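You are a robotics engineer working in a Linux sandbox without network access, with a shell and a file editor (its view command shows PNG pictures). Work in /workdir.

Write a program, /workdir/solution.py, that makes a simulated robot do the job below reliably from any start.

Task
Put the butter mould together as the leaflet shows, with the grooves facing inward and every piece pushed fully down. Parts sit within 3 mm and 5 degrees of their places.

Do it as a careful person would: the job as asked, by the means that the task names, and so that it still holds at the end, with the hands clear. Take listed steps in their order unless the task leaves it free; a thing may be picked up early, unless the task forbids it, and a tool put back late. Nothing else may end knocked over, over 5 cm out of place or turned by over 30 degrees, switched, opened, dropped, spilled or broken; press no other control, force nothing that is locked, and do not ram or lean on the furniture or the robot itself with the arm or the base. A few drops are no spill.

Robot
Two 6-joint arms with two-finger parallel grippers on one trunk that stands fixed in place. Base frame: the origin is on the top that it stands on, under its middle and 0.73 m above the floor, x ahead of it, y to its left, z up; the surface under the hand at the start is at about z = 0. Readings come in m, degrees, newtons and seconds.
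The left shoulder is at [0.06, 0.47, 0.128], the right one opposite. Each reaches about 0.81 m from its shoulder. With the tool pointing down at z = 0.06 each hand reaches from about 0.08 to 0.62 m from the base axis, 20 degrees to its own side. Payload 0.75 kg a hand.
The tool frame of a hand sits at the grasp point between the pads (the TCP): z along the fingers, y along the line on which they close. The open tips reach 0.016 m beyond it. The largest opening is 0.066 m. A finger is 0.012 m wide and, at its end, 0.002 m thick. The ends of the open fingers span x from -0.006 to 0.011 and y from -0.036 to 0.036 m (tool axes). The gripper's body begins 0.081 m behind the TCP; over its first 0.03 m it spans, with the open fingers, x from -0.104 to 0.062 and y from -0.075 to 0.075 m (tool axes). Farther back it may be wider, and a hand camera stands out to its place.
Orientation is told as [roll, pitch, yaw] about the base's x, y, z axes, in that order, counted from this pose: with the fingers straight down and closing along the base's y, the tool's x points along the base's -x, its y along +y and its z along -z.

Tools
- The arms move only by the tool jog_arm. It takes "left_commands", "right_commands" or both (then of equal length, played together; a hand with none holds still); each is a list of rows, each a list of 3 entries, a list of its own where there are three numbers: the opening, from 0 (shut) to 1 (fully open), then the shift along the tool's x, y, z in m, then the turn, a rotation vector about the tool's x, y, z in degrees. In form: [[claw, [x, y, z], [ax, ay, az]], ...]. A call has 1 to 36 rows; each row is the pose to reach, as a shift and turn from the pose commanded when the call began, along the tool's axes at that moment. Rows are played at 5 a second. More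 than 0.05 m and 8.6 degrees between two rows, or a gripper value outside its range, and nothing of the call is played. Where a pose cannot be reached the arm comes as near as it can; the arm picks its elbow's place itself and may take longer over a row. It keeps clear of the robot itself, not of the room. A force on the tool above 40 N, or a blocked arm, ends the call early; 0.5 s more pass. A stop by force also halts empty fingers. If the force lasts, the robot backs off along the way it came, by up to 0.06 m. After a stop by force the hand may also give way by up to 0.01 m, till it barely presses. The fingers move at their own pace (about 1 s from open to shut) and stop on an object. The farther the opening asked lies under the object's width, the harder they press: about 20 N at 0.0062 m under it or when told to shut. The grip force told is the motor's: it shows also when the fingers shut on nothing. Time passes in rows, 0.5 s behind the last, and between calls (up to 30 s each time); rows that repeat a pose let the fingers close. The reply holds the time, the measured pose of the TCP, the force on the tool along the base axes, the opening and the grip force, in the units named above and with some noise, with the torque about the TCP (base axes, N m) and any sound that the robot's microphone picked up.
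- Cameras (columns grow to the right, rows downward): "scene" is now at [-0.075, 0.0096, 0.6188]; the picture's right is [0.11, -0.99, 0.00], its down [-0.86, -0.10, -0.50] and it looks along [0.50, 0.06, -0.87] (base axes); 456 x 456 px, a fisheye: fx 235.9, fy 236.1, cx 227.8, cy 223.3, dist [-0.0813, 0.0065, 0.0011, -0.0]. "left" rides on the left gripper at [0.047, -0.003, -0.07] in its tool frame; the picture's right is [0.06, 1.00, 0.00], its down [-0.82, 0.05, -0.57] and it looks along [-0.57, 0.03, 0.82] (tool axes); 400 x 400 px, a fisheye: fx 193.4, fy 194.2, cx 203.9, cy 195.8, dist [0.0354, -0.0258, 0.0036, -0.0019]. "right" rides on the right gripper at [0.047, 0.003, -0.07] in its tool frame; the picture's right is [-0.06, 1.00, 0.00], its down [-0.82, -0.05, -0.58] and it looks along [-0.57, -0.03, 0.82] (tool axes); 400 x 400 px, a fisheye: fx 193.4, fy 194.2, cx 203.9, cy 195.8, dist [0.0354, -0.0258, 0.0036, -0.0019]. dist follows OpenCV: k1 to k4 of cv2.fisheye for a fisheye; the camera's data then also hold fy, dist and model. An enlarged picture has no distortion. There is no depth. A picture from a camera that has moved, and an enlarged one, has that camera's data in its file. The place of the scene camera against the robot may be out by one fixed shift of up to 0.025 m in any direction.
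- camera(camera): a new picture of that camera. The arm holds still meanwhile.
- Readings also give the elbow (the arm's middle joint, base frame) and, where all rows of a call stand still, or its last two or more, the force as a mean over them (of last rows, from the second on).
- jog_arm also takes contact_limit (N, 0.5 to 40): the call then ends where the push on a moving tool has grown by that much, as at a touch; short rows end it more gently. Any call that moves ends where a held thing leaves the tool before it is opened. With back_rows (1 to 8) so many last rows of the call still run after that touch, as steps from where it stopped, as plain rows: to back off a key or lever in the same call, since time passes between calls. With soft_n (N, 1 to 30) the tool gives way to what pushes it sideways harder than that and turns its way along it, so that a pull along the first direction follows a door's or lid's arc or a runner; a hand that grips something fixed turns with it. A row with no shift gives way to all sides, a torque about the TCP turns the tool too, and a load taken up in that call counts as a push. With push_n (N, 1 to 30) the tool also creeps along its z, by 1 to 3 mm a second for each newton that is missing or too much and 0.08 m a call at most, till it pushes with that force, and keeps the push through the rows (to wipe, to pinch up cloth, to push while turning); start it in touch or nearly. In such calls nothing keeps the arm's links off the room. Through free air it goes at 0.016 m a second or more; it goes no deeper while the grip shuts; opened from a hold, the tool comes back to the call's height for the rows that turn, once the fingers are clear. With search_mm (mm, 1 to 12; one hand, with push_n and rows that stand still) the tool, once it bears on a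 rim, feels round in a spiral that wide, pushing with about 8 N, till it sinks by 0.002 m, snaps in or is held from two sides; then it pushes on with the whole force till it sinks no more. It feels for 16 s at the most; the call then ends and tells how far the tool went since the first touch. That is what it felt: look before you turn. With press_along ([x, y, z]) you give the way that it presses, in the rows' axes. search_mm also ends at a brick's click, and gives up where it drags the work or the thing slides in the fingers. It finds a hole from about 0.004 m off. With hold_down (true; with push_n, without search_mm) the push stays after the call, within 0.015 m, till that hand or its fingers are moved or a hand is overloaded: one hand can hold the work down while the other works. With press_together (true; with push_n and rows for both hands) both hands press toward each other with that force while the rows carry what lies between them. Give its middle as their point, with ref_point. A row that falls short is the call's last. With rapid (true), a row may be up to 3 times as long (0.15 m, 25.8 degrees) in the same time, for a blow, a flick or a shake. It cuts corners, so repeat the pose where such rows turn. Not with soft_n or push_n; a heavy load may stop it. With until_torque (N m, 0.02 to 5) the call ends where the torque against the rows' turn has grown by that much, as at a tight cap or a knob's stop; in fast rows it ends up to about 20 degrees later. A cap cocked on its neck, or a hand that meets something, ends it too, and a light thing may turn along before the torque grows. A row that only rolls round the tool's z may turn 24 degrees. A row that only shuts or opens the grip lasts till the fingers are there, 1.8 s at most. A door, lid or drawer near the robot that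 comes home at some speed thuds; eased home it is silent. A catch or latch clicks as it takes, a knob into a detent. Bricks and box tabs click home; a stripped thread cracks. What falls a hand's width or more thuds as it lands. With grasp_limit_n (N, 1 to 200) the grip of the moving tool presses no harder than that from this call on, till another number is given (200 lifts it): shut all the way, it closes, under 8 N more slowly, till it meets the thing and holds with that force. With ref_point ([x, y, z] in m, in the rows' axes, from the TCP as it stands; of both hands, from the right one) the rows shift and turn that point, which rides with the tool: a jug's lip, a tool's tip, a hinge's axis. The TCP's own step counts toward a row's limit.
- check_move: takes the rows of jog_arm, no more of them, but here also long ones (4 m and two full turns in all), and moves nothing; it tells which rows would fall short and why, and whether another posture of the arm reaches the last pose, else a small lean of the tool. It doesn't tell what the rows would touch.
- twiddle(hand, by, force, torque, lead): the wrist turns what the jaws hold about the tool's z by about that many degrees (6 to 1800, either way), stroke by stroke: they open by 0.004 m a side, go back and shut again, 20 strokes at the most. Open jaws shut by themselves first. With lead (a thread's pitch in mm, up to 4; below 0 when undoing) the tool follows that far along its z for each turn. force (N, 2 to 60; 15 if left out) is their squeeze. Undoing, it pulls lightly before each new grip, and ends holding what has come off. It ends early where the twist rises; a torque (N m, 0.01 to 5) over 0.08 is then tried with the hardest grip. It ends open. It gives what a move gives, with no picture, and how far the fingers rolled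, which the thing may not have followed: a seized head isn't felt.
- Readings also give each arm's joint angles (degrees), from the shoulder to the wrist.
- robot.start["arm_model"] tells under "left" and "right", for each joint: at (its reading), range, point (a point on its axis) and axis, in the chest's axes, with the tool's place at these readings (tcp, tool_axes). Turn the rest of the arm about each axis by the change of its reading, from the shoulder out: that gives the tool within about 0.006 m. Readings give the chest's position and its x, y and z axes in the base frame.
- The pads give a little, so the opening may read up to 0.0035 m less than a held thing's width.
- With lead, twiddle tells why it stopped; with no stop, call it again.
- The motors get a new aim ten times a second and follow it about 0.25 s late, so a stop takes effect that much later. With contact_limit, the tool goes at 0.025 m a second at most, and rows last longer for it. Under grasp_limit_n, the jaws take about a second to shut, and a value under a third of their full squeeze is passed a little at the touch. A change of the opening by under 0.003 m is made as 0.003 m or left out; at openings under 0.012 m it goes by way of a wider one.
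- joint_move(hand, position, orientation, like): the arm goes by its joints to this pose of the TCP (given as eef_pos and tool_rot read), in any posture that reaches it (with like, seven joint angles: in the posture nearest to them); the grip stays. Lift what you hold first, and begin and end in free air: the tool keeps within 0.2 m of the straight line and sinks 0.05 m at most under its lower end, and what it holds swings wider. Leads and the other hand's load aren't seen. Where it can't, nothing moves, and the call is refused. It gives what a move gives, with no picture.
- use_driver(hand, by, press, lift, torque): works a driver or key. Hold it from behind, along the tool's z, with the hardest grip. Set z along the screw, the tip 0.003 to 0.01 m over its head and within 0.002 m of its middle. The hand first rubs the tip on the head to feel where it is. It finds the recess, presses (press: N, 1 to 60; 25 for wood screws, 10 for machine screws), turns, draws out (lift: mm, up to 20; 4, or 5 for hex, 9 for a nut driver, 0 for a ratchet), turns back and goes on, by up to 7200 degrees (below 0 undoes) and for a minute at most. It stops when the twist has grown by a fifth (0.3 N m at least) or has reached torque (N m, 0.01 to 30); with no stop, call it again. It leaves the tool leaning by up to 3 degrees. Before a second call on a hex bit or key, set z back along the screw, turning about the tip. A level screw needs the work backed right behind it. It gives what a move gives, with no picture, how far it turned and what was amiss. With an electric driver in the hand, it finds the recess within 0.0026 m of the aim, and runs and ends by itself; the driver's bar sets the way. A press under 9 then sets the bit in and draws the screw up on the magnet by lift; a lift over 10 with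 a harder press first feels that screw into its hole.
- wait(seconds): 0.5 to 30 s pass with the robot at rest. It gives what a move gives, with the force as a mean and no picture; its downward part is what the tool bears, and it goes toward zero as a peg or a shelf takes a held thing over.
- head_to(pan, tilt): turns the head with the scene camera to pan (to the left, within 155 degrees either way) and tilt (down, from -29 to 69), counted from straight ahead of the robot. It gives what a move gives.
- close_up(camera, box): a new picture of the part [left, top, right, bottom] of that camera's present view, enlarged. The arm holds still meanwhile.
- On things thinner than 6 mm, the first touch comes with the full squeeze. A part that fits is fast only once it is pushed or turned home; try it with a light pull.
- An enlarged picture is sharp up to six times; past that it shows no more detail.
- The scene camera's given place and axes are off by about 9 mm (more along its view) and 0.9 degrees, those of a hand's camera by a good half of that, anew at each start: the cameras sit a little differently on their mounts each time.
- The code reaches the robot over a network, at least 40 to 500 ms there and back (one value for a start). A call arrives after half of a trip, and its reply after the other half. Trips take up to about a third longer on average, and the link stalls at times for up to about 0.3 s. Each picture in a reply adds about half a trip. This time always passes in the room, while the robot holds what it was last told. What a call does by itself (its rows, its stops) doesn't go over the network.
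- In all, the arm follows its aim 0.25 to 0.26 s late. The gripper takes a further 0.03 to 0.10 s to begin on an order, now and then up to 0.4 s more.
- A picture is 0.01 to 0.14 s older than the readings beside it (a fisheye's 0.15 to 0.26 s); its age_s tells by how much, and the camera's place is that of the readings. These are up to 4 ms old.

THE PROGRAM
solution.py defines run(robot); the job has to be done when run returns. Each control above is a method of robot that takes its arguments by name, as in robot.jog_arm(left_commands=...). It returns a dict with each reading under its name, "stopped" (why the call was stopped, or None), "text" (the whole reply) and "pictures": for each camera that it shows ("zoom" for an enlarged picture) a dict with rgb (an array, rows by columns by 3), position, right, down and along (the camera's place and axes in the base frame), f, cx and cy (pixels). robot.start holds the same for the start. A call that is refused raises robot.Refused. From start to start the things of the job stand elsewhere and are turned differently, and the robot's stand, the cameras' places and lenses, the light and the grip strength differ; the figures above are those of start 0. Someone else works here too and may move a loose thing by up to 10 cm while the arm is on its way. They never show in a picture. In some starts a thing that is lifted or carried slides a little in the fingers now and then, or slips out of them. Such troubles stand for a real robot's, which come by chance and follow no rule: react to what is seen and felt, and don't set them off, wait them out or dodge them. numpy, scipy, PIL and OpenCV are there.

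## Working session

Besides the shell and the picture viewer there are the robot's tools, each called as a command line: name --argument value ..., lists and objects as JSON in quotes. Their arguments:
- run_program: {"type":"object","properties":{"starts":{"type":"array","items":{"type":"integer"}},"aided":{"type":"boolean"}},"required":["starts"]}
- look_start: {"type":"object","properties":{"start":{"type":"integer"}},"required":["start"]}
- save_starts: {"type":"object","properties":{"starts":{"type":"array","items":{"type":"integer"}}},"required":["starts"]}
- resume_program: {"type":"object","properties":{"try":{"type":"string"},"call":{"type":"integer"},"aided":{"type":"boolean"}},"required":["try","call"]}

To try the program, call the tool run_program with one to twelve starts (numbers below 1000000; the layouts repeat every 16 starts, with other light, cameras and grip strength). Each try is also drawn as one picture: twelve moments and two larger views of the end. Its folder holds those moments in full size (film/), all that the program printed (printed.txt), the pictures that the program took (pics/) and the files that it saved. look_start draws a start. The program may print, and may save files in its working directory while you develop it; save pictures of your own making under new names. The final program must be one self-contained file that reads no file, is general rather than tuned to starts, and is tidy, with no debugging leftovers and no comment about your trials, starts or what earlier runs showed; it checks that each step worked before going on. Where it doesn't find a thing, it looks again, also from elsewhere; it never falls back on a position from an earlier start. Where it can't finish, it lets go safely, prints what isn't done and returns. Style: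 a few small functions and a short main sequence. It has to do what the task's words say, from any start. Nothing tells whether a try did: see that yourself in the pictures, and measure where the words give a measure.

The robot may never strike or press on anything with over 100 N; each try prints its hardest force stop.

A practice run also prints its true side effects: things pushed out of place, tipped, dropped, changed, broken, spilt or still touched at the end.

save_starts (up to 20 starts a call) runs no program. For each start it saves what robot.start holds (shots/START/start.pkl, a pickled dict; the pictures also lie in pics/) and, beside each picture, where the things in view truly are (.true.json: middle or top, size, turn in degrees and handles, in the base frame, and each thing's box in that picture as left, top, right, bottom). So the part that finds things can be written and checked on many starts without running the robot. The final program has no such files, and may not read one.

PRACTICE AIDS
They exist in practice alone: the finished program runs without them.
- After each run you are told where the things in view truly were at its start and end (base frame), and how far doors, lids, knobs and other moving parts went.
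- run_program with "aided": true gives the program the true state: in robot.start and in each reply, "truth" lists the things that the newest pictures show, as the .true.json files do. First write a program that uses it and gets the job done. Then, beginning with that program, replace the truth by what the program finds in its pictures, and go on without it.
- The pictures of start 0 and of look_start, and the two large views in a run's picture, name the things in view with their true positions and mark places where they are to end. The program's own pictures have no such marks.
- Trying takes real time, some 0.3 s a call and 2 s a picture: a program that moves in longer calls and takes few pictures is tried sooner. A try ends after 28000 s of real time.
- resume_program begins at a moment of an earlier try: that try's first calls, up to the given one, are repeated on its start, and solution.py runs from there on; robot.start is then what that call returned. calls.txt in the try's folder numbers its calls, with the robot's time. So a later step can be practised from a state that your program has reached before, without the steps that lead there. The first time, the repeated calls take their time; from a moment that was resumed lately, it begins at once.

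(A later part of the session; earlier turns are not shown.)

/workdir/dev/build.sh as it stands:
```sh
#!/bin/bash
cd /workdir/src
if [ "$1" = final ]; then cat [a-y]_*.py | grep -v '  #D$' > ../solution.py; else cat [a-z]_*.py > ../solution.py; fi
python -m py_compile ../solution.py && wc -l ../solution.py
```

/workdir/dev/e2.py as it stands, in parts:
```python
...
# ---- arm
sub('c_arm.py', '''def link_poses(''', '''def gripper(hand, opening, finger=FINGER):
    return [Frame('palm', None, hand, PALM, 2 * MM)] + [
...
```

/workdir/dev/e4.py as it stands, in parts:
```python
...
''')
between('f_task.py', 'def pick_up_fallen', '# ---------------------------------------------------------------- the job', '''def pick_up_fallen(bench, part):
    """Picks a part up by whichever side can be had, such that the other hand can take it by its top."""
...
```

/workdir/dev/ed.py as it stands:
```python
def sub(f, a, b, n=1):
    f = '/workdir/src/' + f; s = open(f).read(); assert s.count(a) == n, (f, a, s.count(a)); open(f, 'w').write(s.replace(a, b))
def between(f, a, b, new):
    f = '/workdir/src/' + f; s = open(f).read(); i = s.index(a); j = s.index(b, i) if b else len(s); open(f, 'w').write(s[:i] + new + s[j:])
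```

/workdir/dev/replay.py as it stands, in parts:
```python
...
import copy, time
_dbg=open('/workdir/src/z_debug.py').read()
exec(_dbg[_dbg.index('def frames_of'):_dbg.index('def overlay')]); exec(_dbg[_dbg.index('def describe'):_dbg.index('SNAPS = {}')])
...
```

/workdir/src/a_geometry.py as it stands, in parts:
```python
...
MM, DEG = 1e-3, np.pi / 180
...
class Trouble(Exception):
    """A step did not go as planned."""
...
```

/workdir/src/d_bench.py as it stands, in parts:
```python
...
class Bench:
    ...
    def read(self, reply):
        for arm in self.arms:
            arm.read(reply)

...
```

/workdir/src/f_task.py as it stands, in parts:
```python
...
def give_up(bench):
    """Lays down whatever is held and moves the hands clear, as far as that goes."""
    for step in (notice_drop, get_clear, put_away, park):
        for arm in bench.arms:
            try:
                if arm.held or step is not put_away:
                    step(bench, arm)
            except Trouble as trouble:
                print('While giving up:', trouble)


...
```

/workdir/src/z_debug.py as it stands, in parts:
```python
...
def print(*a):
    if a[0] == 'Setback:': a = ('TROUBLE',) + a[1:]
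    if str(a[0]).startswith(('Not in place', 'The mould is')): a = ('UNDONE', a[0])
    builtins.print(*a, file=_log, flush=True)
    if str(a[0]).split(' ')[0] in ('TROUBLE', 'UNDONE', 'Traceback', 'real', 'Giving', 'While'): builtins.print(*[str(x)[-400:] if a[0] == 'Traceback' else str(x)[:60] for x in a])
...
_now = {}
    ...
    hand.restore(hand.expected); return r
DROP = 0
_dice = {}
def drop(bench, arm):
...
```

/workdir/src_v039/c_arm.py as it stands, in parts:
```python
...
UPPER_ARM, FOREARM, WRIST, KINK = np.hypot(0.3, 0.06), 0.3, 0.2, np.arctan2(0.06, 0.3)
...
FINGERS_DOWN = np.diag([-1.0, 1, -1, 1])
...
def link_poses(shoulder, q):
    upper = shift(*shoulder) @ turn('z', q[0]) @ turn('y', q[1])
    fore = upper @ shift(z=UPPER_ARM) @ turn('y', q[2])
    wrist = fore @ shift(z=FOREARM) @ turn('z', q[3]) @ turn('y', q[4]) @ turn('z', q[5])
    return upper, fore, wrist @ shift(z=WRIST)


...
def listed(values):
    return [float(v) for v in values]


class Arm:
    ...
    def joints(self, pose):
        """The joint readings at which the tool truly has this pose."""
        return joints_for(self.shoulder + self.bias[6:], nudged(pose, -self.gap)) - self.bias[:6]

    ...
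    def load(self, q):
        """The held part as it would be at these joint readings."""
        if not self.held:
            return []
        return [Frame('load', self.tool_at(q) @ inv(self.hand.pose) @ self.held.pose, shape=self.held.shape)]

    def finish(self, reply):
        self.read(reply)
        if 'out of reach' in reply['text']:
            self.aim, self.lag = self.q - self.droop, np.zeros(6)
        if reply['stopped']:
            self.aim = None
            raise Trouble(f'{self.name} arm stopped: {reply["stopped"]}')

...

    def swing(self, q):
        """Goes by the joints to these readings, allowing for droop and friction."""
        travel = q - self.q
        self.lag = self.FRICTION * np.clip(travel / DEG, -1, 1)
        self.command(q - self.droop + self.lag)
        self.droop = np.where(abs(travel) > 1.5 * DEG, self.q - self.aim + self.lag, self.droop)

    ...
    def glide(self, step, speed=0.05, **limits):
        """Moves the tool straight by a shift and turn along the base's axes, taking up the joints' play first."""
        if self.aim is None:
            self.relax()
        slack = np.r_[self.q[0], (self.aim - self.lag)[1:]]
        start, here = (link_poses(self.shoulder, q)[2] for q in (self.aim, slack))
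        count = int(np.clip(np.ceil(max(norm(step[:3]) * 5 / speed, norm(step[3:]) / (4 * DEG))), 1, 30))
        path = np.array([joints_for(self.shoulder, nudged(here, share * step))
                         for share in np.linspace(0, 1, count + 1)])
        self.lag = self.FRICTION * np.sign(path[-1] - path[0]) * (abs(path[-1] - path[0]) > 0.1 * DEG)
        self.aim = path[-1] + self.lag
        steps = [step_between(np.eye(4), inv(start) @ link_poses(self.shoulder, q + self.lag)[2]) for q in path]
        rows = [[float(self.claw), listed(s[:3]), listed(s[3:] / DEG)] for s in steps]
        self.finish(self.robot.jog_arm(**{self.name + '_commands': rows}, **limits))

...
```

run_program --starts '[79,80,81,83,84,85,86,87,88,89]'

```text
start 79: the program ran to its end; ended at 638 s after 609 calls; force stops 0; side effects: none; picture: runs/040_start79/film.png
truly, at the start (base frame, m): mould base middle [0.339, -0.059, 0.017], turned -30.0 degrees; long mould board middle [0.24, 0.287, 0.036], turned -72.0 degrees; end board middle [0.315, 0.248, 0.032], turned -72.0 degrees; mould yoke middle [0.368, -0.305, 0.026], turned 2.0 degrees; long mould board middle [0.183, 0.268, 0.036], turned -72.0 degrees; end board middle [0.278, 0.362, 0.032], turned -72.0 degrees; mould yoke middle [0.253, -0.414, 0.026], turned -147.0 degrees; butter presser middle [0.55, -0.3, 0.025], turned -19.0 degrees; draining rack middle [0.24, 0.287, 0.008], turned -72.0 degrees; leaflet middle [0.643, 0.028, 0.133], turned -84.0 degrees
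truly, at the end (base frame, m): mould base middle [0.34, -0.059, 0.017], turned -30.0 degrees; long mould board middle [0.323, -0.089, 0.05], turned 150.0 degrees; end board middle [0.392, -0.089, 0.054], turned -120.0 degrees; mould yoke middle [0.41, -0.099, 0.071], turned 150.0 degrees; long mould board middle [0.357, -0.029, 0.05], turned -29.0 degrees; end board middle [0.287, -0.029, 0.054], turned -120.0 degrees; mould yoke middle [0.27, -0.019, 0.071], turned 150.0 degrees; butter presser middle [0.341, -0.059, 0.093], turned -29.0 degrees; draining rack middle [0.239, 0.287, 0.008], turned -72.0 degrees
UNDONE The mould is put together.
real 802 s, cpu 107 s, calls 610 MB 306

start 80: the program ran to its end; ended at 737 s after 584 calls; force stops 0; side effects: none; picture: runs/040_start80/film.png
truly, at the start (base frame, m): mould base middle [0.247, 0.038, 0.017], turned -171.0 degrees; long mould board middle [0.25, 0.33, 0.036], turned -110.0 degrees; end board middle [0.286, 0.253, 0.032], turned -110.0 degrees; mould yoke middle [0.473, -0.058, 0.026], turned 139.0 degrees; long mould board middle [0.194, 0.35, 0.036], turned -110.0 degrees; end board middle [0.327, 0.365, 0.032], turned -110.0 degrees; mould yoke middle [0.118, -0.127, 0.026], turned -17.0 degrees; butter presser middle [0.396, -0.207, 0.025], turned 45.0 degrees; draining rack middle [0.25, 0.33, 0.008], turned -110.0 degrees; leaflet middle [0.649, 0.13, 0.133], turned -92.0 degrees
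truly, at the end (base frame, m): mould base middle [0.247, 0.038, 0.017], turned -171.0 degrees; long mould board middle [0.252, 0.004, 0.05], turned -172.0 degrees; end board middle [0.306, 0.047, 0.054], turned 98.0 degrees; mould yoke middle [0.167, 0.027, 0.071], turned -172.0 degrees; long mould board middle [0.242, 0.073, 0.05], turned 8.0 degrees; end board middle [0.188, 0.03, 0.054], turned 98.0 degrees; mould yoke middle [0.327, 0.051, 0.071], turned 8.0 degrees; butter presser middle [0.247, 0.038, 0.093], turned 9.0 degrees; draining rack middle [0.25, 0.33, 0.008], turned -110.0 degrees
TROUBLE left arm stopped: stopped in row 5 (left hand): the held thi
UNDONE The mould is put together.
real 853 s, cpu 111 s, calls 585 MB 316

start 81: the program ran to its end; ended at 605 s after 562 calls; force stops 0; side effects: none; picture: runs/040_start81/film.png
truly, at the start (base frame, m): mould base middle [0.264, 0.068, 0.017], turned -89.0 degrees; long mould board middle [0.334, 0.364, 0.036], turned -64.0 degrees; end board middle [0.415, 0.337, 0.032], turned -64.0 degrees; mould yoke middle [0.425, -0.076, 0.026], turned 62.0 degrees; long mould board middle [0.28, 0.338, 0.036], turned -64.0 degrees; end board middle [0.362, 0.445, 0.032], turned -64.0 degrees; mould yoke middle [0.19, -0.112, 0.026], turned -92.0 degrees; butter presser middle [0.301, -0.224, 0.025], turned 41.0 degrees; draining rack middle [0.334, 0.364, 0.008], turned -64.0 degrees
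truly, at the end (base frame, m): mould base middle [0.264, 0.068, 0.017], turned -89.0 degrees; long mould board middle [0.299, 0.069, 0.05], turned -89.0 degrees; end board middle [0.267, 0.008, 0.054], turned 1.0 degrees; mould yoke middle [0.263, 0.149, 0.071], turned 91.0 degrees; long mould board middle [0.23, 0.067, 0.05], turned 91.0 degrees; end board middle [0.264, 0.128, 0.054], turned 1.0 degrees; mould yoke middle [0.267, -0.013, 0.071], turned -88.0 degrees; butter presser middle [0.266, 0.068, 0.093], turned -89.0 degrees; draining rack middle [0.334, 0.364, 0.008], turned -64.0 degrees
TROUBLE the presser is not where it was expected
UNDONE The mould is put together.
real 752 s, cpu 113 s, calls 563 MB 318

start 83: the program ran to its end; ended at 738 s after 538 calls; force stops 0; side effects: none; picture: runs/040_start83/film.png
truly, at the start (base frame, m): mould base middle [0.333, 0.048, 0.017], turned -115.0 degrees; long mould board middle [0.267, 0.38, 0.036], turned -91.0 degrees; end board middle [0.326, 0.319, 0.032], turned -91.0 degrees; mould yoke middle [0.109, -0.025, 0.026], turned 17.0 degrees; long mould board middle [0.207, 0.381, 0.036], turned -91.0 degrees; end board middle [0.328, 0.439, 0.032], turned -91.0 degrees; mould yoke middle [0.134, 0.108, 0.026], turned -169.0 degrees; butter presser middle [0.35, -0.269, 0.025], turned 63.0 degrees; draining rack middle [0.267, 0.38, 0.008], turned -91.0 degrees; leaflet middle [0.606, 0.1, 0.133], turned -81.0 degrees
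truly, at the end (base frame, m): mould base middle [0.333, 0.048, 0.017], turned -115.0 degrees; long mould board middle [0.365, 0.033, 0.05], turned -115.0 degrees; end board middle [0.308, -0.007, 0.054], turned -25.0 degrees; mould yoke middle [0.299, -0.026, 0.071], turned -116.0 degrees; long mould board middle [0.302, 0.063, 0.05], turned 65.0 degrees; end board middle [0.36, 0.102, 0.054], turned -25.0 degrees; mould yoke middle [0.368, 0.121, 0.071], turned 65.0 degrees; butter presser middle [0.335, 0.048, 0.093], turned 65.0 degrees; draining rack middle [0.267, 0.38, 0.008], turned -91.0 degrees
UNDONE The mould is put together.
real 833 s, cpu 94 s, calls 539 MB 286

start 84: the program ran to its end; ended at 702 s after 565 calls; force stops 0; side effects: none; picture: runs/040_start84/film.png
truly, at the start (base frame, m): mould base middle [0.265, -0.05, 0.017], turned -90.0 degrees; long mould board middle [0.148, 0.239, 0.036], turned -129.0 degrees; end board middle [0.156, 0.155, 0.032], turned -129.0 degrees; mould yoke middle [0.332, -0.22, 0.026], turned -92.0 degrees; long mould board middle [0.101, 0.277, 0.036], turned -129.0 degrees; end board middle [0.232, 0.248, 0.032], turned -129.0 degrees; mould yoke middle [0.429, -0.198, 0.026], turned -178.0 degrees; butter presser middle [0.423, -0.407, 0.025], turned -116.0 degrees; draining rack middle [0.148, 0.239, 0.008], turned -129.0 degrees; leaflet middle [0.608, -0.097, 0.133], turned -92.0 degrees
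truly, at the end (base frame, m): mould base middle [0.265, -0.051, 0.017], turned -90.0 degrees; long mould board middle [0.3, -0.051, 0.05], turned -90.0 degrees; end board middle [0.264, -0.111, 0.054], turned 179.0 degrees; mould yoke middle [0.265, 0.031, 0.071], turned -90.0 degrees; long mould board middle [0.231, -0.051, 0.05], turned 90.0 degrees; end board middle [0.265, 0.009, 0.054], turned -1.0 degrees; mould yoke middle [0.264, -0.132, 0.071], turned 90.0 degrees; butter presser middle [0.264, -0.052, 0.093], turned 90.0 degrees; draining rack middle [0.148, 0.239, 0.008], turned -129.0 degrees
UNDONE The mould is put together.
real 827 s, cpu 101 s, calls 566 MB 297

start 85: the program ran to its end; ended at 733 s after 664 calls; force stops 0; side effects: none; picture: runs/040_start85/film.png
truly, at the start (base frame, m): mould base middle [0.198, -0.042, 0.017], turned 94.0 degrees; long mould board middle [0.242, 0.248, 0.036], turned -96.0 degrees; end board middle [0.296, 0.183, 0.032], turned -96.0 degrees; mould yoke middle [0.208, -0.251, 0.026], turned -135.0 degrees; long mould board middle [0.182, 0.254, 0.036], turned -96.0 degrees; end board middle [0.307, 0.302, 0.032], turned -96.0 degrees; mould yoke middle [0.18, -0.353, 0.026], turned 56.0 degrees; butter presser middle [0.345, -0.27, 0.025], turned 128.0 degrees; draining rack middle [0.242, 0.248, 0.008], turned -96.0 degrees; leaflet middle [0.536, -0.115, 0.133], turned -88.0 degrees
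truly, at the end (base frame, m): mould base middle [0.198, -0.042, 0.017], turned 94.0 degrees; long mould board middle [0.232, -0.038, 0.05], turned -86.0 degrees; end board middle [0.203, -0.101, 0.054], turned 4.0 degrees; mould yoke middle [0.191, 0.04, 0.071], turned -85.0 degrees; long mould board middle [0.163, -0.044, 0.05], turned 94.0 degrees; end board middle [0.193, 0.018, 0.054], turned 4.0 degrees; mould yoke middle [0.204, -0.122, 0.071], turned 95.0 degrees; butter presser middle [0.199, -0.042, 0.093], turned 94.0 degrees; draining rack middle [0.241, 0.249, 0.008], turned -96.0 degrees
TROUBLE right arm stopped: stopped in row 5 (right hand): the held t
TROUBLE right arm stopped: stopped (right hand): the held thing left
UNDONE The mould is put together.
real 906 s, cpu 138 s, calls 665 MB 329

start 86: the program ran to its end; ended at 621 s after 569 calls; force stops 0; side effects: none; picture: runs/040_start86/film.png
truly, at the start (base frame, m): mould base middle [0.224, -0.048, 0.017], turned -81.0 degrees; long mould board middle [0.283, 0.281, 0.036], turned -118.0 degrees; end board middle [0.308, 0.2, 0.032], turned -118.0 degrees; mould yoke middle [0.2, -0.275, 0.026], turned 55.0 degrees; long mould board middle [0.23, 0.309, 0.036], turned -118.0 degrees; end board middle [0.364, 0.307, 0.032], turned -118.0 degrees; mould yoke middle [0.372, -0.35, 0.026], turned -149.0 degrees; butter presser middle [0.393, -0.151, 0.025], turned 105.0 degrees; draining rack middle [0.283, 0.281, 0.008], turned -118.0 degrees; leaflet middle [0.591, -0.076, 0.133], turned -87.0 degrees
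truly, at the end (base frame, m): mould base middle [0.224, -0.048, 0.017], turned -81.0 degrees; long mould board middle [0.258, -0.043, 0.05], turned -81.0 degrees; end board middle [0.233, -0.108, 0.054], turned 9.0 degrees; mould yoke middle [0.236, -0.127, 0.071], turned 99.0 degrees; long mould board middle [0.19, -0.053, 0.05], turned 99.0 degrees; end board middle [0.215, 0.012, 0.054], turned -171.0 degrees; mould yoke middle [0.211, 0.032, 0.071], turned -81.0 degrees; butter presser middle [0.224, -0.048, 0.093], turned 98.0 degrees; draining rack middle [0.282, 0.282, 0.008], turned -118.0 degrees
TROUBLE the presser is not where it was expected
UNDONE The mould is put together.
real 775 s, cpu 119 s, calls 570 MB 308

start 87: the program ran to its end; ended at 591 s after 585 calls; force stops 0; side effects: none; picture: runs/040_start87/film.png
truly, at the start (base frame, m): mould base middle [0.414, 0.084, 0.017], turned -82.0 degrees; long mould board middle [0.356, 0.374, 0.036], turned -78.0 degrees; end board middle [0.426, 0.327, 0.032], turned -78.0 degrees; mould yoke middle [0.263, -0.013, 0.026], turned 176.0 degrees; long mould board middle [0.297, 0.362, 0.036], turned -78.0 degrees; end board middle [0.402, 0.445, 0.032], turned -78.0 degrees; mould yoke middle [0.18, 0.062, 0.026], turned -173.0 degrees; butter presser middle [0.458, -0.208, 0.025], turned -180.0 degrees; draining rack middle [0.356, 0.374, 0.008], turned -78.0 degrees; leaflet middle [0.639, 0.104, 0.133], turned -93.0 degrees
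truly, at the end (base frame, m): mould base middle [0.414, 0.084, 0.017], turned -82.0 degrees; long mould board middle [0.447, 0.089, 0.05], turned -82.0 degrees; end board middle [0.422, 0.024, 0.054], turned 8.0 degrees; mould yoke middle [0.426, 0.004, 0.071], turned 98.0 degrees; long mould board middle [0.38, 0.079, 0.05], turned 98.0 degrees; end board middle [0.405, 0.143, 0.054], turned 8.0 degrees; mould yoke middle [0.403, 0.165, 0.071], turned 98.0 degrees; butter presser middle [0.414, 0.085, 0.093], turned -82.0 degrees; draining rack middle [0.355, 0.374, 0.008], turned -78.0 degrees
TROUBLE the presser is not where it was expected
UNDONE The mould is put together.
real 767 s, cpu 113 s, calls 586 MB 322

start 88: the program ran to its end; ended at 797 s after 576 calls; force stops 0; side effects: none; picture: runs/040_start88/film.png
truly, at the start (base frame, m): mould base middle [0.297, -0.034, 0.017], turned -86.0 degrees; long mould board middle [0.241, 0.301, 0.036], turned -104.0 degrees; end board middle [0.284, 0.228, 0.032], turned -104.0 degrees; mould yoke middle [0.187, -0.272, 0.026], turned 74.0 degrees; long mould board middle [0.183, 0.316, 0.036], turned -104.0 degrees; end board middle [0.314, 0.344, 0.032], turned -104.0 degrees; mould yoke middle [0.453, -0.059, 0.026], turned -39.0 degrees; butter presser middle [0.433, -0.242, 0.025], turned 171.0 degrees; draining rack middle [0.241, 0.301, 0.008], turned -104.0 degrees; leaflet middle [0.635, 0.047, 0.133], turned -91.0 degrees
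truly, at the end (base frame, m): mould base middle [0.297, -0.034, 0.017], turned -86.0 degrees; long mould board middle [0.332, -0.032, 0.05], turned -86.0 degrees; end board middle [0.3, -0.094, 0.054], turned -176.0 degrees; mould yoke middle [0.292, 0.047, 0.071], turned 94.0 degrees; long mould board middle [0.262, -0.036, 0.05], turned 94.0 degrees; end board middle [0.292, 0.026, 0.054], turned 4.0 degrees; mould yoke middle [0.302, -0.115, 0.071], turned -86.0 degrees; butter presser middle [0.298, -0.035, 0.093], turned -86.0 degrees; draining rack middle [0.241, 0.301, 0.008], turned -104.0 degrees
UNDONE The mould is put together.
real 903 s, cpu 98 s, calls 577 MB 283

start 89: the program ran to its end; ended at 603 s after 522 calls; force stops 0; side effects: none; picture: runs/040_start89/film.png
truly, at the start (base frame, m): mould base middle [0.348, 0.119, 0.017], turned 93.0 degrees; long mould board middle [0.292, 0.414, 0.036], turned -110.0 degrees; end board middle [0.327, 0.337, 0.032], turned -110.0 degrees; mould yoke middle [0.186, -0.062, 0.026], turned -107.0 degrees; long mould board middle [0.235, 0.435, 0.036], turned -110.0 degrees; end board middle [0.369, 0.45, 0.032], turned -110.0 degrees; mould yoke middle [0.26, -0.187, 0.026], turned -159.0 degrees; butter presser middle [0.417, -0.172, 0.025], turned 35.0 degrees; draining rack middle [0.292, 0.414, 0.008], turned -110.0 degrees
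truly, at the end (base frame, m): mould base middle [0.348, 0.119, 0.017], turned 93.0 degrees; long mould board middle [0.383, 0.122, 0.05], turned -87.0 degrees; end board middle [0.351, 0.059, 0.054], turned 4.0 degrees; mould yoke middle [0.343, 0.2, 0.071], turned -87.0 degrees; long mould board middle [0.313, 0.117, 0.05], turned 93.0 degrees; end board middle [0.344, 0.179, 0.054], turned -176.0 degrees; mould yoke middle [0.353, 0.039, 0.071], turned 94.0 degrees; butter presser middle [0.349, 0.121, 0.093], turned 93.0 degrees; draining rack middle [0.292, 0.414, 0.008], turned -110.0 degrees
UNDONE The mould is put together.
real 726 s, cpu 93 s, calls 523 MB 289
```

```bash
cd /workdir && cat dev/sum.py; ls runs/040_start83 | grep -v jpg; cat runs/040_start83/printed.txt | head; grep -h "released" runs/040_start83/debug.txt; python - <<'E'
import pickle
log=pickle.load(open('/workdir/runs/040_start83/log.pkl','rb'))
print(log[-1][2].keys())
E
```

```text
import sys,glob,re
nums=lambda t:[float(x) for x in re.findall(r'-?\d+\.\d*',t)]
for d in sorted(glob.glob('/workdir/runs/%s_start%s'%(sys.argv[1],sys.argv[2] if len(sys.argv)>2 else '*')),key=lambda d:int(re.findall(r'start(\d+)',d)[0])):
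    out=[]
    for l in open(d+'/debug.txt'):
        t=l.strip()
        if t.startswith('PLAN'):
            w=t.split(); i=w.index('tilt'); out.append('|'+w[1][0].upper()+w[i-2][0]+w[i+1]+('(fallen %s)'%w[i+2] if 'fallen' in t else '(relay)' if nums(t)[-1]<.012 else ''))
        elif t.startswith('TROUBLE'): out.append('!'+t[8:60].replace('DROPPED on purpose at','DROP')+'!')
        elif t.startswith('stock'): last=t.split()[1]
        elif t.startswith('HUNT'): out.append('\n   HUNT@%s'%last)
        elif t.startswith('IDENT'): out.append('{'+re.sub(r'\s+',' ',t[6:]).replace('.]',']').replace('. ',' ')+'}')
        elif t.startswith('MEET'): out.append('MEET')
        elif t.startswith('pick'): out.append('p')
        elif t.startswith('hover'): out.append('h')
        elif t.startswith('seat'): out.append('s' if nums(t)[2]<2.5 else 's(%s)'%' '.join('%.1f'%x for x in nums(t)[:3]))
        elif t.startswith('released'): out.append('R' if max(map(abs,nums(t)[:3]))<2 else 'R(%s)'%' '.join('%.1f'%x for x in nums(t)[:3]))
        elif t.startswith('lifted'):
            m=max(map(abs,nums(t)[1:])); out.append('L%.0f/%.1f'%(m,nums(t)[0]) if m>3.5 or nums(t)[0]<.7 else 'L')
        elif t.startswith(('UNDONE','Traceback','Giving')): out.append(t[:100])
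    print(d.split('/')[-1],re.sub(r'(?<=\b[phsRL]) (?=[phsRL]\b)','',' '.join(out)))
calls.txt
debug.txt
film
film.png
log.pkl
pics
printed.txt
snaps.pkl
solution.py
UNDONE The mould is put together.
real 833 s, cpu 94 s, calls 539 MB 286
  released [ 0.33 -0.    0.22 -0.45  0.01 -0.  ]
  released [-0.21  0.7  -1.03 -0.12  0.09  0.04]
  released [-0.41 -0.35  0.13 -0.    0.47  0.22]
  released [ 1.04 -0.59  0.2  -0.08 -0.08  0.64]
  released [-0.13 -0.93 -1.06 -0.23  0.53  0.26]
  released [-0.48  1.1  -0.76  1.32 -0.47 -0.48]
  released [-0.97  0.97  0.22  1.13 -0.1  -0.47]
dict_keys(['stopped', 'text', '1.82 times; it has an f, cx and cy of its own', 'pictures'])
```

```bash
cd /workdir/dev && cat > z6.py <<'E'
import glob,re,sys,numpy as np
np.set_printoptions(precision=2,suppress=True,linewidth=170)
vec=lambda l,k=0: np.array([float(x) for x in re.findall(r'\[([^\]]*)\]',l)[k].split()])
D={}
for d in sorted(sum((glob.glob('/workdir/runs/'+p) for p in sys.argv[1:]),[])):
    try: L=open(d+'/debug.txt').read().split('\n')
    except: continue
    for l in L:
        if l.startswith('PLAN'): name=l[5:9]
        if l.startswith('  hover'): goal=vec(l,1)
        if l.startswith('  seat'): seat=vec(l)
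        if l.startswith('  released'): D.setdefault(name,[]).append((d.split('/')[-1],np.r_[vec(l),seat,goal]))
for k,v in D.items():
    a=np.array([x[1] for x in v]); r=np.hypot(a[:,0],a[:,1])
    print(k,len(a),'released rms',np.sqrt((a[:,:6]**2).mean(0)),'seat rms',np.sqrt((a[:,6:12]**2).mean(0)),'goal rms',np.sqrt((a[:,12:14]**2).mean(0)),'rel-goal',np.sqrt(((a[:,:2]-a[:,12:14])**2).mean(0)))
    for i in np.argsort(-r)[:5]: print('    ',v[i][0],round(r[i],2),a[i,:6],a[i,6:9],a[i,12:14])
E
python z6.py '02[7-9]*' '03[0157]*' '040*'
```

```text
long 120 released rms [0.43 0.58 0.4  0.55 0.14 0.18] seat rms [0.42 0.46 0.49 0.51 0.18 0.21] goal rms [0.22 0.14] rel-goal [0.48 0.6 ]
     030_start46 2.91 [-0.33  2.89  0.03  1.66  0.15  0.04] [-0.67 -0.21  0.36] [0.5  0.06]
     037_start73 1.7 [ 0.31  1.67  0.15  1.42 -0.09 -0.09] [-0.3   0.17  0.24] [ 0. -0.]
     037_start74 1.45 [ 0.36 -1.4  -0.52 -1.64 -0.32 -0.03] [ 0.27 -0.2   0.04] [0.5  0.05]
     040_start88 1.44 [-0.24  1.42 -0.01  0.99  0.06 -0.08] [-0.15  0.69 -0.03] [0. 0.]
     040_start87 1.36 [ 0.49  1.27 -0.12  0.83  0.05  0.15] [-0.02  0.76 -0.18] [0. 0.]
end  118 released rms [0.89 0.8  0.31 0.77 0.44 0.66] seat rms [1.1  0.93 0.62 0.96 0.96 0.7 ] goal rms [0.44 0.35] rel-goal [0.88 0.79]
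     040_start80 3.52 [-3.39  0.94  0.25  0.52  0.56 -0.08] [ 0.38  0.31 -0.16] [ 0.44 -0.22]
     035_start58 3.43 [ 2.37 -2.48  0.22 -2.14 -0.41  0.46] [ 1.91 -0.96  0.41] [-0.24  0.18]
     035_start62 2.47 [-0.27 -2.46 -0.1  -1.66  0.12 -0.09] [ 0.03 -0.36 -0.16] [-0.25  0.  ]
     030_start46 2.24 [ 0.19 -2.23 -0.1  -1.17  0.34 -0.36] [ 1.16 -3.51 -0.26] [-0.38 -0.31]
     031_start50 2.17 [-1.65  1.41 -0.3   2.1  -0.08  0.94] [-2.09  0.45  0.03] [0.1  0.45]
yoke 115 released rms [0.68 1.08 0.9  1.11 0.41 0.61] seat rms [0.78 1.01 0.76 1.08 0.45 0.62] goal rms [0.36 0.34] rel-goal [0.73 1.08]
     027_start29 2.66 [-0.57  2.6  -1.61  1.22  0.52  1.03] [ 0.43  1.06 -1.21] [-0.18 -0.27]
     030_start43 2.62 [ 0.81  2.49 -1.76  2.25 -0.48 -0.2 ] [ 0.46  1.99 -1.49] [-0.38 -0.19]
     035_start58 2.35 [ 0.27  2.33 -0.87  1.68  0.12  0.63] [ 0.83  2.67 -0.48] [-0.47  0.33]
     027_start28 2.32 [-0.7   2.21 -1.33  1.8  -0.07 -0.36] [-0.73  1.08 -0.78] [ 0.21 -0.54]
     030_start45 2.24 [-0.23  2.23 -0.84  1.59  0.36  0.09] [ 0.01  1.74 -0.9 ] [-0.26  0.21]
pres 56 released rms [0.89 0.71 1.11 0.68 0.17 0.27] seat rms [0.71 0.85 0.84 0.56 0.18 0.27] goal rms [0.47 0.24] rel-goal [0.93 0.67]
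     028_start30 2.05 [-1.95 -0.62  0.23 -0.68 -0.06  0.19] [-1.03 -0.99  0.13] [-0.03  0.27]
     035_start59 1.88 [-1.02 -1.58  0.11  0.7  -0.04 -0.12] [-0.53 -1.73  0.22] [ 0.37 -0.02]
     040_start89 1.86 [-1.66  0.85  1.1  -0.16 -0.12 -0.08] [-0.82  1.04  0.84] [ 0.69 -0.18]
     035_start64 1.82 [-1.76  0.46  0.42 -0.78 -0.04  0.09] [-1.97  0.8   0.28] [-0.43  0.21]
     028_start35 1.8 [ 1.29 -1.25  0.76  0.5  -0.15 -0.05] [ 1.3  -1.06  0.71] [-0.61  0.15]
```

```bash
cd /workdir/dev && python sum.py 040 | cut -c1-420; for s in 81 86 87; do grep -B3 -A3 "not where" ../runs/040_start$s/debug.txt | cut -c1-200; done
```

```text
040_start79 |Ll10 ppLhhs(1.8 -0.1 3.7) hsR |Ll20 pp L4/1.0 hhsR |El10 ppLhhsR |El0(relay) ppLL |Er0 ppLhhsR |Yr0 ppLhhsR |Yr0 ppLhhs(1.2 -0.2 6.8) hsR |Pr0 ppLhhsR UNDONE The mould is put together.
040_start80 |Ll0 ppLhhs(-2.1 -0.2 4.3) hhsR |Ll0 pp !left arm stopped: stopped in row 5 (left hand): the ! 
   HUNT@139 {154 True [248 328 5] [ 0 0 -110] bottom 4.7 scene l 410/0.88 | left l 247/0.91 merit 0.67} |Ll0 pp L4/0.9 hhsR |El0 ppLhsR |El0 ppLhhsR(-3.4 0.9 0.2) |Yr10 pp L4/1.0 hhsR |Yl10 pp L4/1.0 hhsR |Pr10 ppLhhsR UNDONE The mould is put together.
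040_start81 |Ll0 pp L5/0.9 hhsR |Ll0 pp L4/1.0 hhsR |El0 ppLhhsR |El0 pp L4/0.9 hhsR |Yr0 pp L5/1.0 hhsR |Yl30 ppLhhsR |Pr10 p !the presser is not where it was expected! 
   HUNT@466 {483 True [ 352 -290 -1] [ -0 0 -141] bottom -0.0 scene p 311/0.97 | right p 291/0.99 merit 0.91} |Pr10 ppLhhsR UNDONE The mould is put together.
040_start83 |Ll0 pp L4/0.9 hhsR |Ll0 ppLhhsR |El0 ppLhhsR |El10 ppLhhsR |Yl0 pppLhhsR |Yr10 ppLhhsR |Pr20 ppLhhsR UNDONE The mould is put together.
040_start84 |Ll10 pp L4/1.0 hhs(-3.5 0.3 3.6) hsR |Ll10 ppLhhs(2.7 0.2 3.8) hsR |El0 ppLhhsR |Er20 ppLhhsR |Yr0 pp L4/1.0 hhsR |Yr10 ppLhhsR |Pr0 ppLhhsR UNDONE The mould is put together.
040_start85 |Ll0 ppLhhsR |Ll10 ppLhhsR |El0 ppLhsR |El0(relay) ppLL |Er10 pp L8/0.9 hhsR |Yr0 pp !right arm stopped: stopped in row 5 (right hand): th! 
   HUNT@372 {388 True [ 182 -354 -0] [ 0 0 -38] bottom -0.0 scene y 297/0.89 | right y 303/0.90 merit 1.06} |Yr0 ppLhhsR |Yr0 ppL !right arm stopped: stopped (right hand): the held th! 
   HUNT@471 {487 True [ 156 -234 9] [-90 0 137] bottom -0.0 scene y 331/0.83 | right y 274/0.96 merit 1.07} |Yr8(fallen 12) ppL MEET ppL |Yl2 hhsR |Pr0 pp L4/1.0 hhsR UNDONE The mould is put together.
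040_start86 |Ll10 ppLhhsR |Ll10 ppLhhsR |El0 ppLhhsR |El10(relay) ppLL |Er0 ppLhhsR |Yr0 ppLhhsR |Yr0 ppLhhsR |Pr0 !the presser is not where it was expected! 
   HUNT@490 {505 True [ 424 -206 -1] [ 0 0 104] bottom -0.0 scene p 313/0.88 | right p 293/0.96 merit 0.79} |Pr0 ppLhhsR UNDONE The mould is put together.
040_start87 |Ll0 ppLhhs(-2.2 -0.4 4.0) hsR |Ll10 ppLhhsR |El0 pp L5/1.0 hhsR |El20 ppLhhsR |Yl0 ppLhhsR |Yr20 pp L5/0.9 hhsR |Pr30 !the presser is not where it was expected! 
   HUNT@488 {503 True [ 511 -238 -0] [ 0 -0 179] bottom -0.0 scene p 319/0.95 | right p 235/0.99 merit 0.81} |Pr30 pppLhhsR UNDONE The mould is put together.
040_start88 |Ll10 ppLhhsR |Ll10 ppLhhsR |El0 ppLhhsR |El0(relay) ppLL |Er0 ppLhhsR |Yr10 ppLhhsR |Yr20 ppLhhsR |Pr0 ppLhhsR UNDONE The mould is put together.
040_start89 |Ll0 pp L4/1.0 hhsR |Ll0 pp L4/1.0 hhsR |El0 ppLhhsR |El0 ppLhhsR |Yr20 ppLhhsR |Yl0 ppLhhsR |Pr30 ppLhhsR UNDONE The mould is put together.
  pick [ -2.46  -0.53 -31.7    0.52   0.29  -0.08]
   arrive 0 [ 0.48 -0.22  0.43  0.26 -0.2  -0.08] 0.34
    look 463: scene p 277/0.20 | right p 146/0.27  moved 
TROUBLE the presser is not where it was expected
stock 466
    survey 471: scene l 142/0.97 b 453/0.78 r 952/0.77 y 253/0.89 y 272/0.80 e 120/0.91 e 79/0.90 l 282/0.90 l 231/0.88 lost ['presser'] []
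HUNT 477 presser
    survey 477: scene l 142/0.96 b 502/0.75 r 949/0.80 p 297/0.88 y 274/0.54 y 255/0.76 e 79/0.85 e 120/0.61 l 241/0.88 l 210/0.95 lost [] []
PLAN presser right 0.2 tilt 0 [ 0.23 -0.05  0.07]
    look 487: scene p 289/0.22 | right p 212/0.26  moved presser 4.3
TROUBLE the presser is not where it was expected
stock 490
    survey 494: scene l 142/0.95 b 502/0.77 r 949/0.79 y 274/0.55 y 256/0.76 e 79/0.80 e 120/0.62 l 239/0.89 l 210/0.95 lost ['presser'] [('leaflet', array([ 3.72,  0.87, -0.  ,  0.  , -0.  ,  0.08]))
HUNT 500 presser
    survey 476: scene l 137/0.98 b 438/0.87 r 950/0.73 p 315/0.86 y 270/0.73 y 265/0.60 e 109/0.83 e 109/0.90 l 227/0.92 l 187/0.95 lost [] []
PLAN presser right 2.22 tilt 30 [0.41 0.08 0.07]
    look 485: scene p 170/0.02 | right p 250/0.55  moved presser 7.2 right hand 8.1
TROUBLE the presser is not where it was expected
stock 488
    survey 492: scene l 137/0.98 b 438/0.87 r 950/0.73 y 270/0.84 y 254/0.81 e 109/0.64 e 109/0.91 l 227/0.93 l 187/0.96 lost ['presser'] []
HUNT 498 presser
```

```bash
cd /workdir/dev && python - <<'E'
from ed import *
between('c_arm.py',"    def finish(self, reply):","    def swing(self, q):",
'''    def perform(self, control, aim, **arguments):
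        """Makes a call that sends the motors to an aim, and keeps track of where they are aimed after it."""
        try:
            reply = control(**arguments)
        except self.robot.Refused as refusal:
            raise Trouble(f'{self.name} arm refused to move: {refusal}') from refusal
        self.read(reply)
        self.aim = None if reply['stopped'] else aim
        if reply['stopped']:
            raise Trouble(f'{self.name} arm stopped: {reply["stopped"]}')
        if 'out of reach' in reply['text']:
            self.aim, self.lag = self.q - self.droop, np.zeros(6)

    def command(self, aim):
        """Sends the motors to an aim, by the joints."""
        pose = link_poses(self.shoulder, aim)[2]
        mirror = -1 if self.name == 'left' else 1
        like = np.array([mirror * aim[0], aim[1] - KINK, 0, aim[2] + KINK, mirror * aim[3], aim[4], mirror * aim[5]])
        angles = Rotation.from_matrix((pose @ FINGERS_DOWN)[:3, :3]).as_euler('xyz', degrees=True)
        self.perform(self.robot.joint_move, aim, hand=self.name, position=listed(pose[:3, 3]),
                     orientation=listed(angles), like=listed(like / DEG))

''')
sub('c_arm.py',"        self.aim = path[-1] + self.lag\n","")
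sub('c_arm.py',"        self.finish(self.robot.jog_arm(**{self.name + '_commands': rows}, **limits))","        self.perform(self.robot.jog_arm, path[-1] + self.lag, **{self.name + '_commands': rows}, **limits)")
sub('f_task.py',"    for step in (notice_drop, get_clear, put_away, park):\n","    for step in 3 * [notice_drop, get_clear, put_away] + [park]:\n")
s=open('/workdir/src/z_debug.py').read()
s+='''GIVEUP = 0
_push_down, _pushes = push_down, []
def push_down(arm, pose):
    _push_down(arm, pose); _pushes.append(1)
    if GIVEUP and len(_pushes) == GIVEUP: _now['bench'].deadline = 0; raise Trouble('made to give up')
_calibrate = calibrate
def calibrate(bench): _now['bench'] = bench; _calibrate(bench)
'''
open('/workdir/src/z_debug.py','w').write(s.replace('GIVEUP = 0','GIVEUP = 3'))
E
./build.sh && OMP_NUM_THREADS=1 timeout 500 python smoke.py 027_start26 40 2>&1 | tail -8
```

```text
1820 ../solution.py
real 4 s, cpu 4 s, calls 16 MB 279
replayed to 39
```

run_program --starts '[81,86]'

```text
start 81: the program ran to its end; ended at 193 s after 182 calls; force stops 0; side effects: none; picture: runs/041_start81/film.png
truly, at the start (base frame, m): mould base middle [0.264, 0.068, 0.017], turned -89.0 degrees; long mould board middle [0.334, 0.364, 0.036], turned -64.0 degrees; end board middle [0.415, 0.337, 0.032], turned -64.0 degrees; mould yoke middle [0.425, -0.076, 0.026], turned 62.0 degrees; long mould board middle [0.28, 0.338, 0.036], turned -64.0 degrees; end board middle [0.362, 0.445, 0.032], turned -64.0 degrees; mould yoke middle [0.19, -0.112, 0.026], turned -92.0 degrees; butter presser middle [0.301, -0.224, 0.025], turned 41.0 degrees; draining rack middle [0.334, 0.364, 0.008], turned -64.0 degrees
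truly, at the end (base frame, m): mould base middle [0.264, 0.068, 0.017], turned -89.0 degrees; long mould board middle [0.132, 0.261, 0.03], turned -143.0 degrees; end board middle [0.415, 0.337, 0.032], turned -64.0 degrees; mould yoke middle [0.425, -0.076, 0.026], turned 62.0 degrees; long mould board middle [0.23, 0.068, 0.05], turned 91.0 degrees; end board middle [0.362, 0.445, 0.032], turned -64.0 degrees; mould yoke middle [0.19, -0.112, 0.026], turned -92.0 degrees; butter presser middle [0.301, -0.224, 0.025], turned 41.0 degrees; draining rack middle [0.334, 0.364, 0.008], turned -64.0 degrees
TROUBLE made to give up
Giving up: out of time
UNDONE Not in place: long board, end board, end board, yoke, yoke, 
real 219 s, cpu 29 s, calls 183 MB 268

start 86: the program ran to its end; ended at 264 s after 245 calls; force stops 0; side effects: none; picture: runs/041_start86/film.png
truly, at the start (base frame, m): mould base middle [0.224, -0.048, 0.017], turned -81.0 degrees; long mould board middle [0.283, 0.281, 0.036], turned -118.0 degrees; end board middle [0.308, 0.2, 0.032], turned -118.0 degrees; mould yoke middle [0.2, -0.275, 0.026], turned 55.0 degrees; long mould board middle [0.23, 0.309, 0.036], turned -118.0 degrees; end board middle [0.364, 0.307, 0.032], turned -118.0 degrees; mould yoke middle [0.372, -0.35, 0.026], turned -149.0 degrees; butter presser middle [0.393, -0.151, 0.025], turned 105.0 degrees; draining rack middle [0.283, 0.281, 0.008], turned -118.0 degrees; leaflet middle [0.591, -0.076, 0.133], turned -87.0 degrees
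truly, at the end (base frame, m): mould base middle [0.224, -0.048, 0.017], turned -81.0 degrees; long mould board middle [0.258, -0.043, 0.05], turned -81.0 degrees; end board middle [0.308, 0.2, 0.032], turned -118.0 degrees; mould yoke middle [0.2, -0.275, 0.026], turned 55.0 degrees; long mould board middle [0.19, -0.053, 0.05], turned 99.0 degrees; end board middle [0.096, 0.24, 0.026], turned -8.0 degrees; mould yoke middle [0.372, -0.35, 0.026], turned -149.0 degrees; butter presser middle [0.393, -0.151, 0.025], turned 105.0 degrees; draining rack middle [0.283, 0.281, 0.008], turned -118.0 degrees
TROUBLE made to give up
Giving up: out of time
UNDONE Not in place: end board, end board, yoke, yoke, presser.
real 294 s, cpu 40 s, calls 246 MB 269
```

```bash
cd /workdir/dev && python - <<'E'
from ed import *
sub('z_debug.py','GIVEUP = 3','GIVEUP = 0'); sub('z_debug.py','DROP = 0\n','DROP = 0.25\n')
E
./build.sh; df -h /workdir | tail -1; du -sh /workdir/runs
```

```text
1820 ../solution.py
/dev/vda        252G   20G   62G  25% /
19G	/workdir/runs
```

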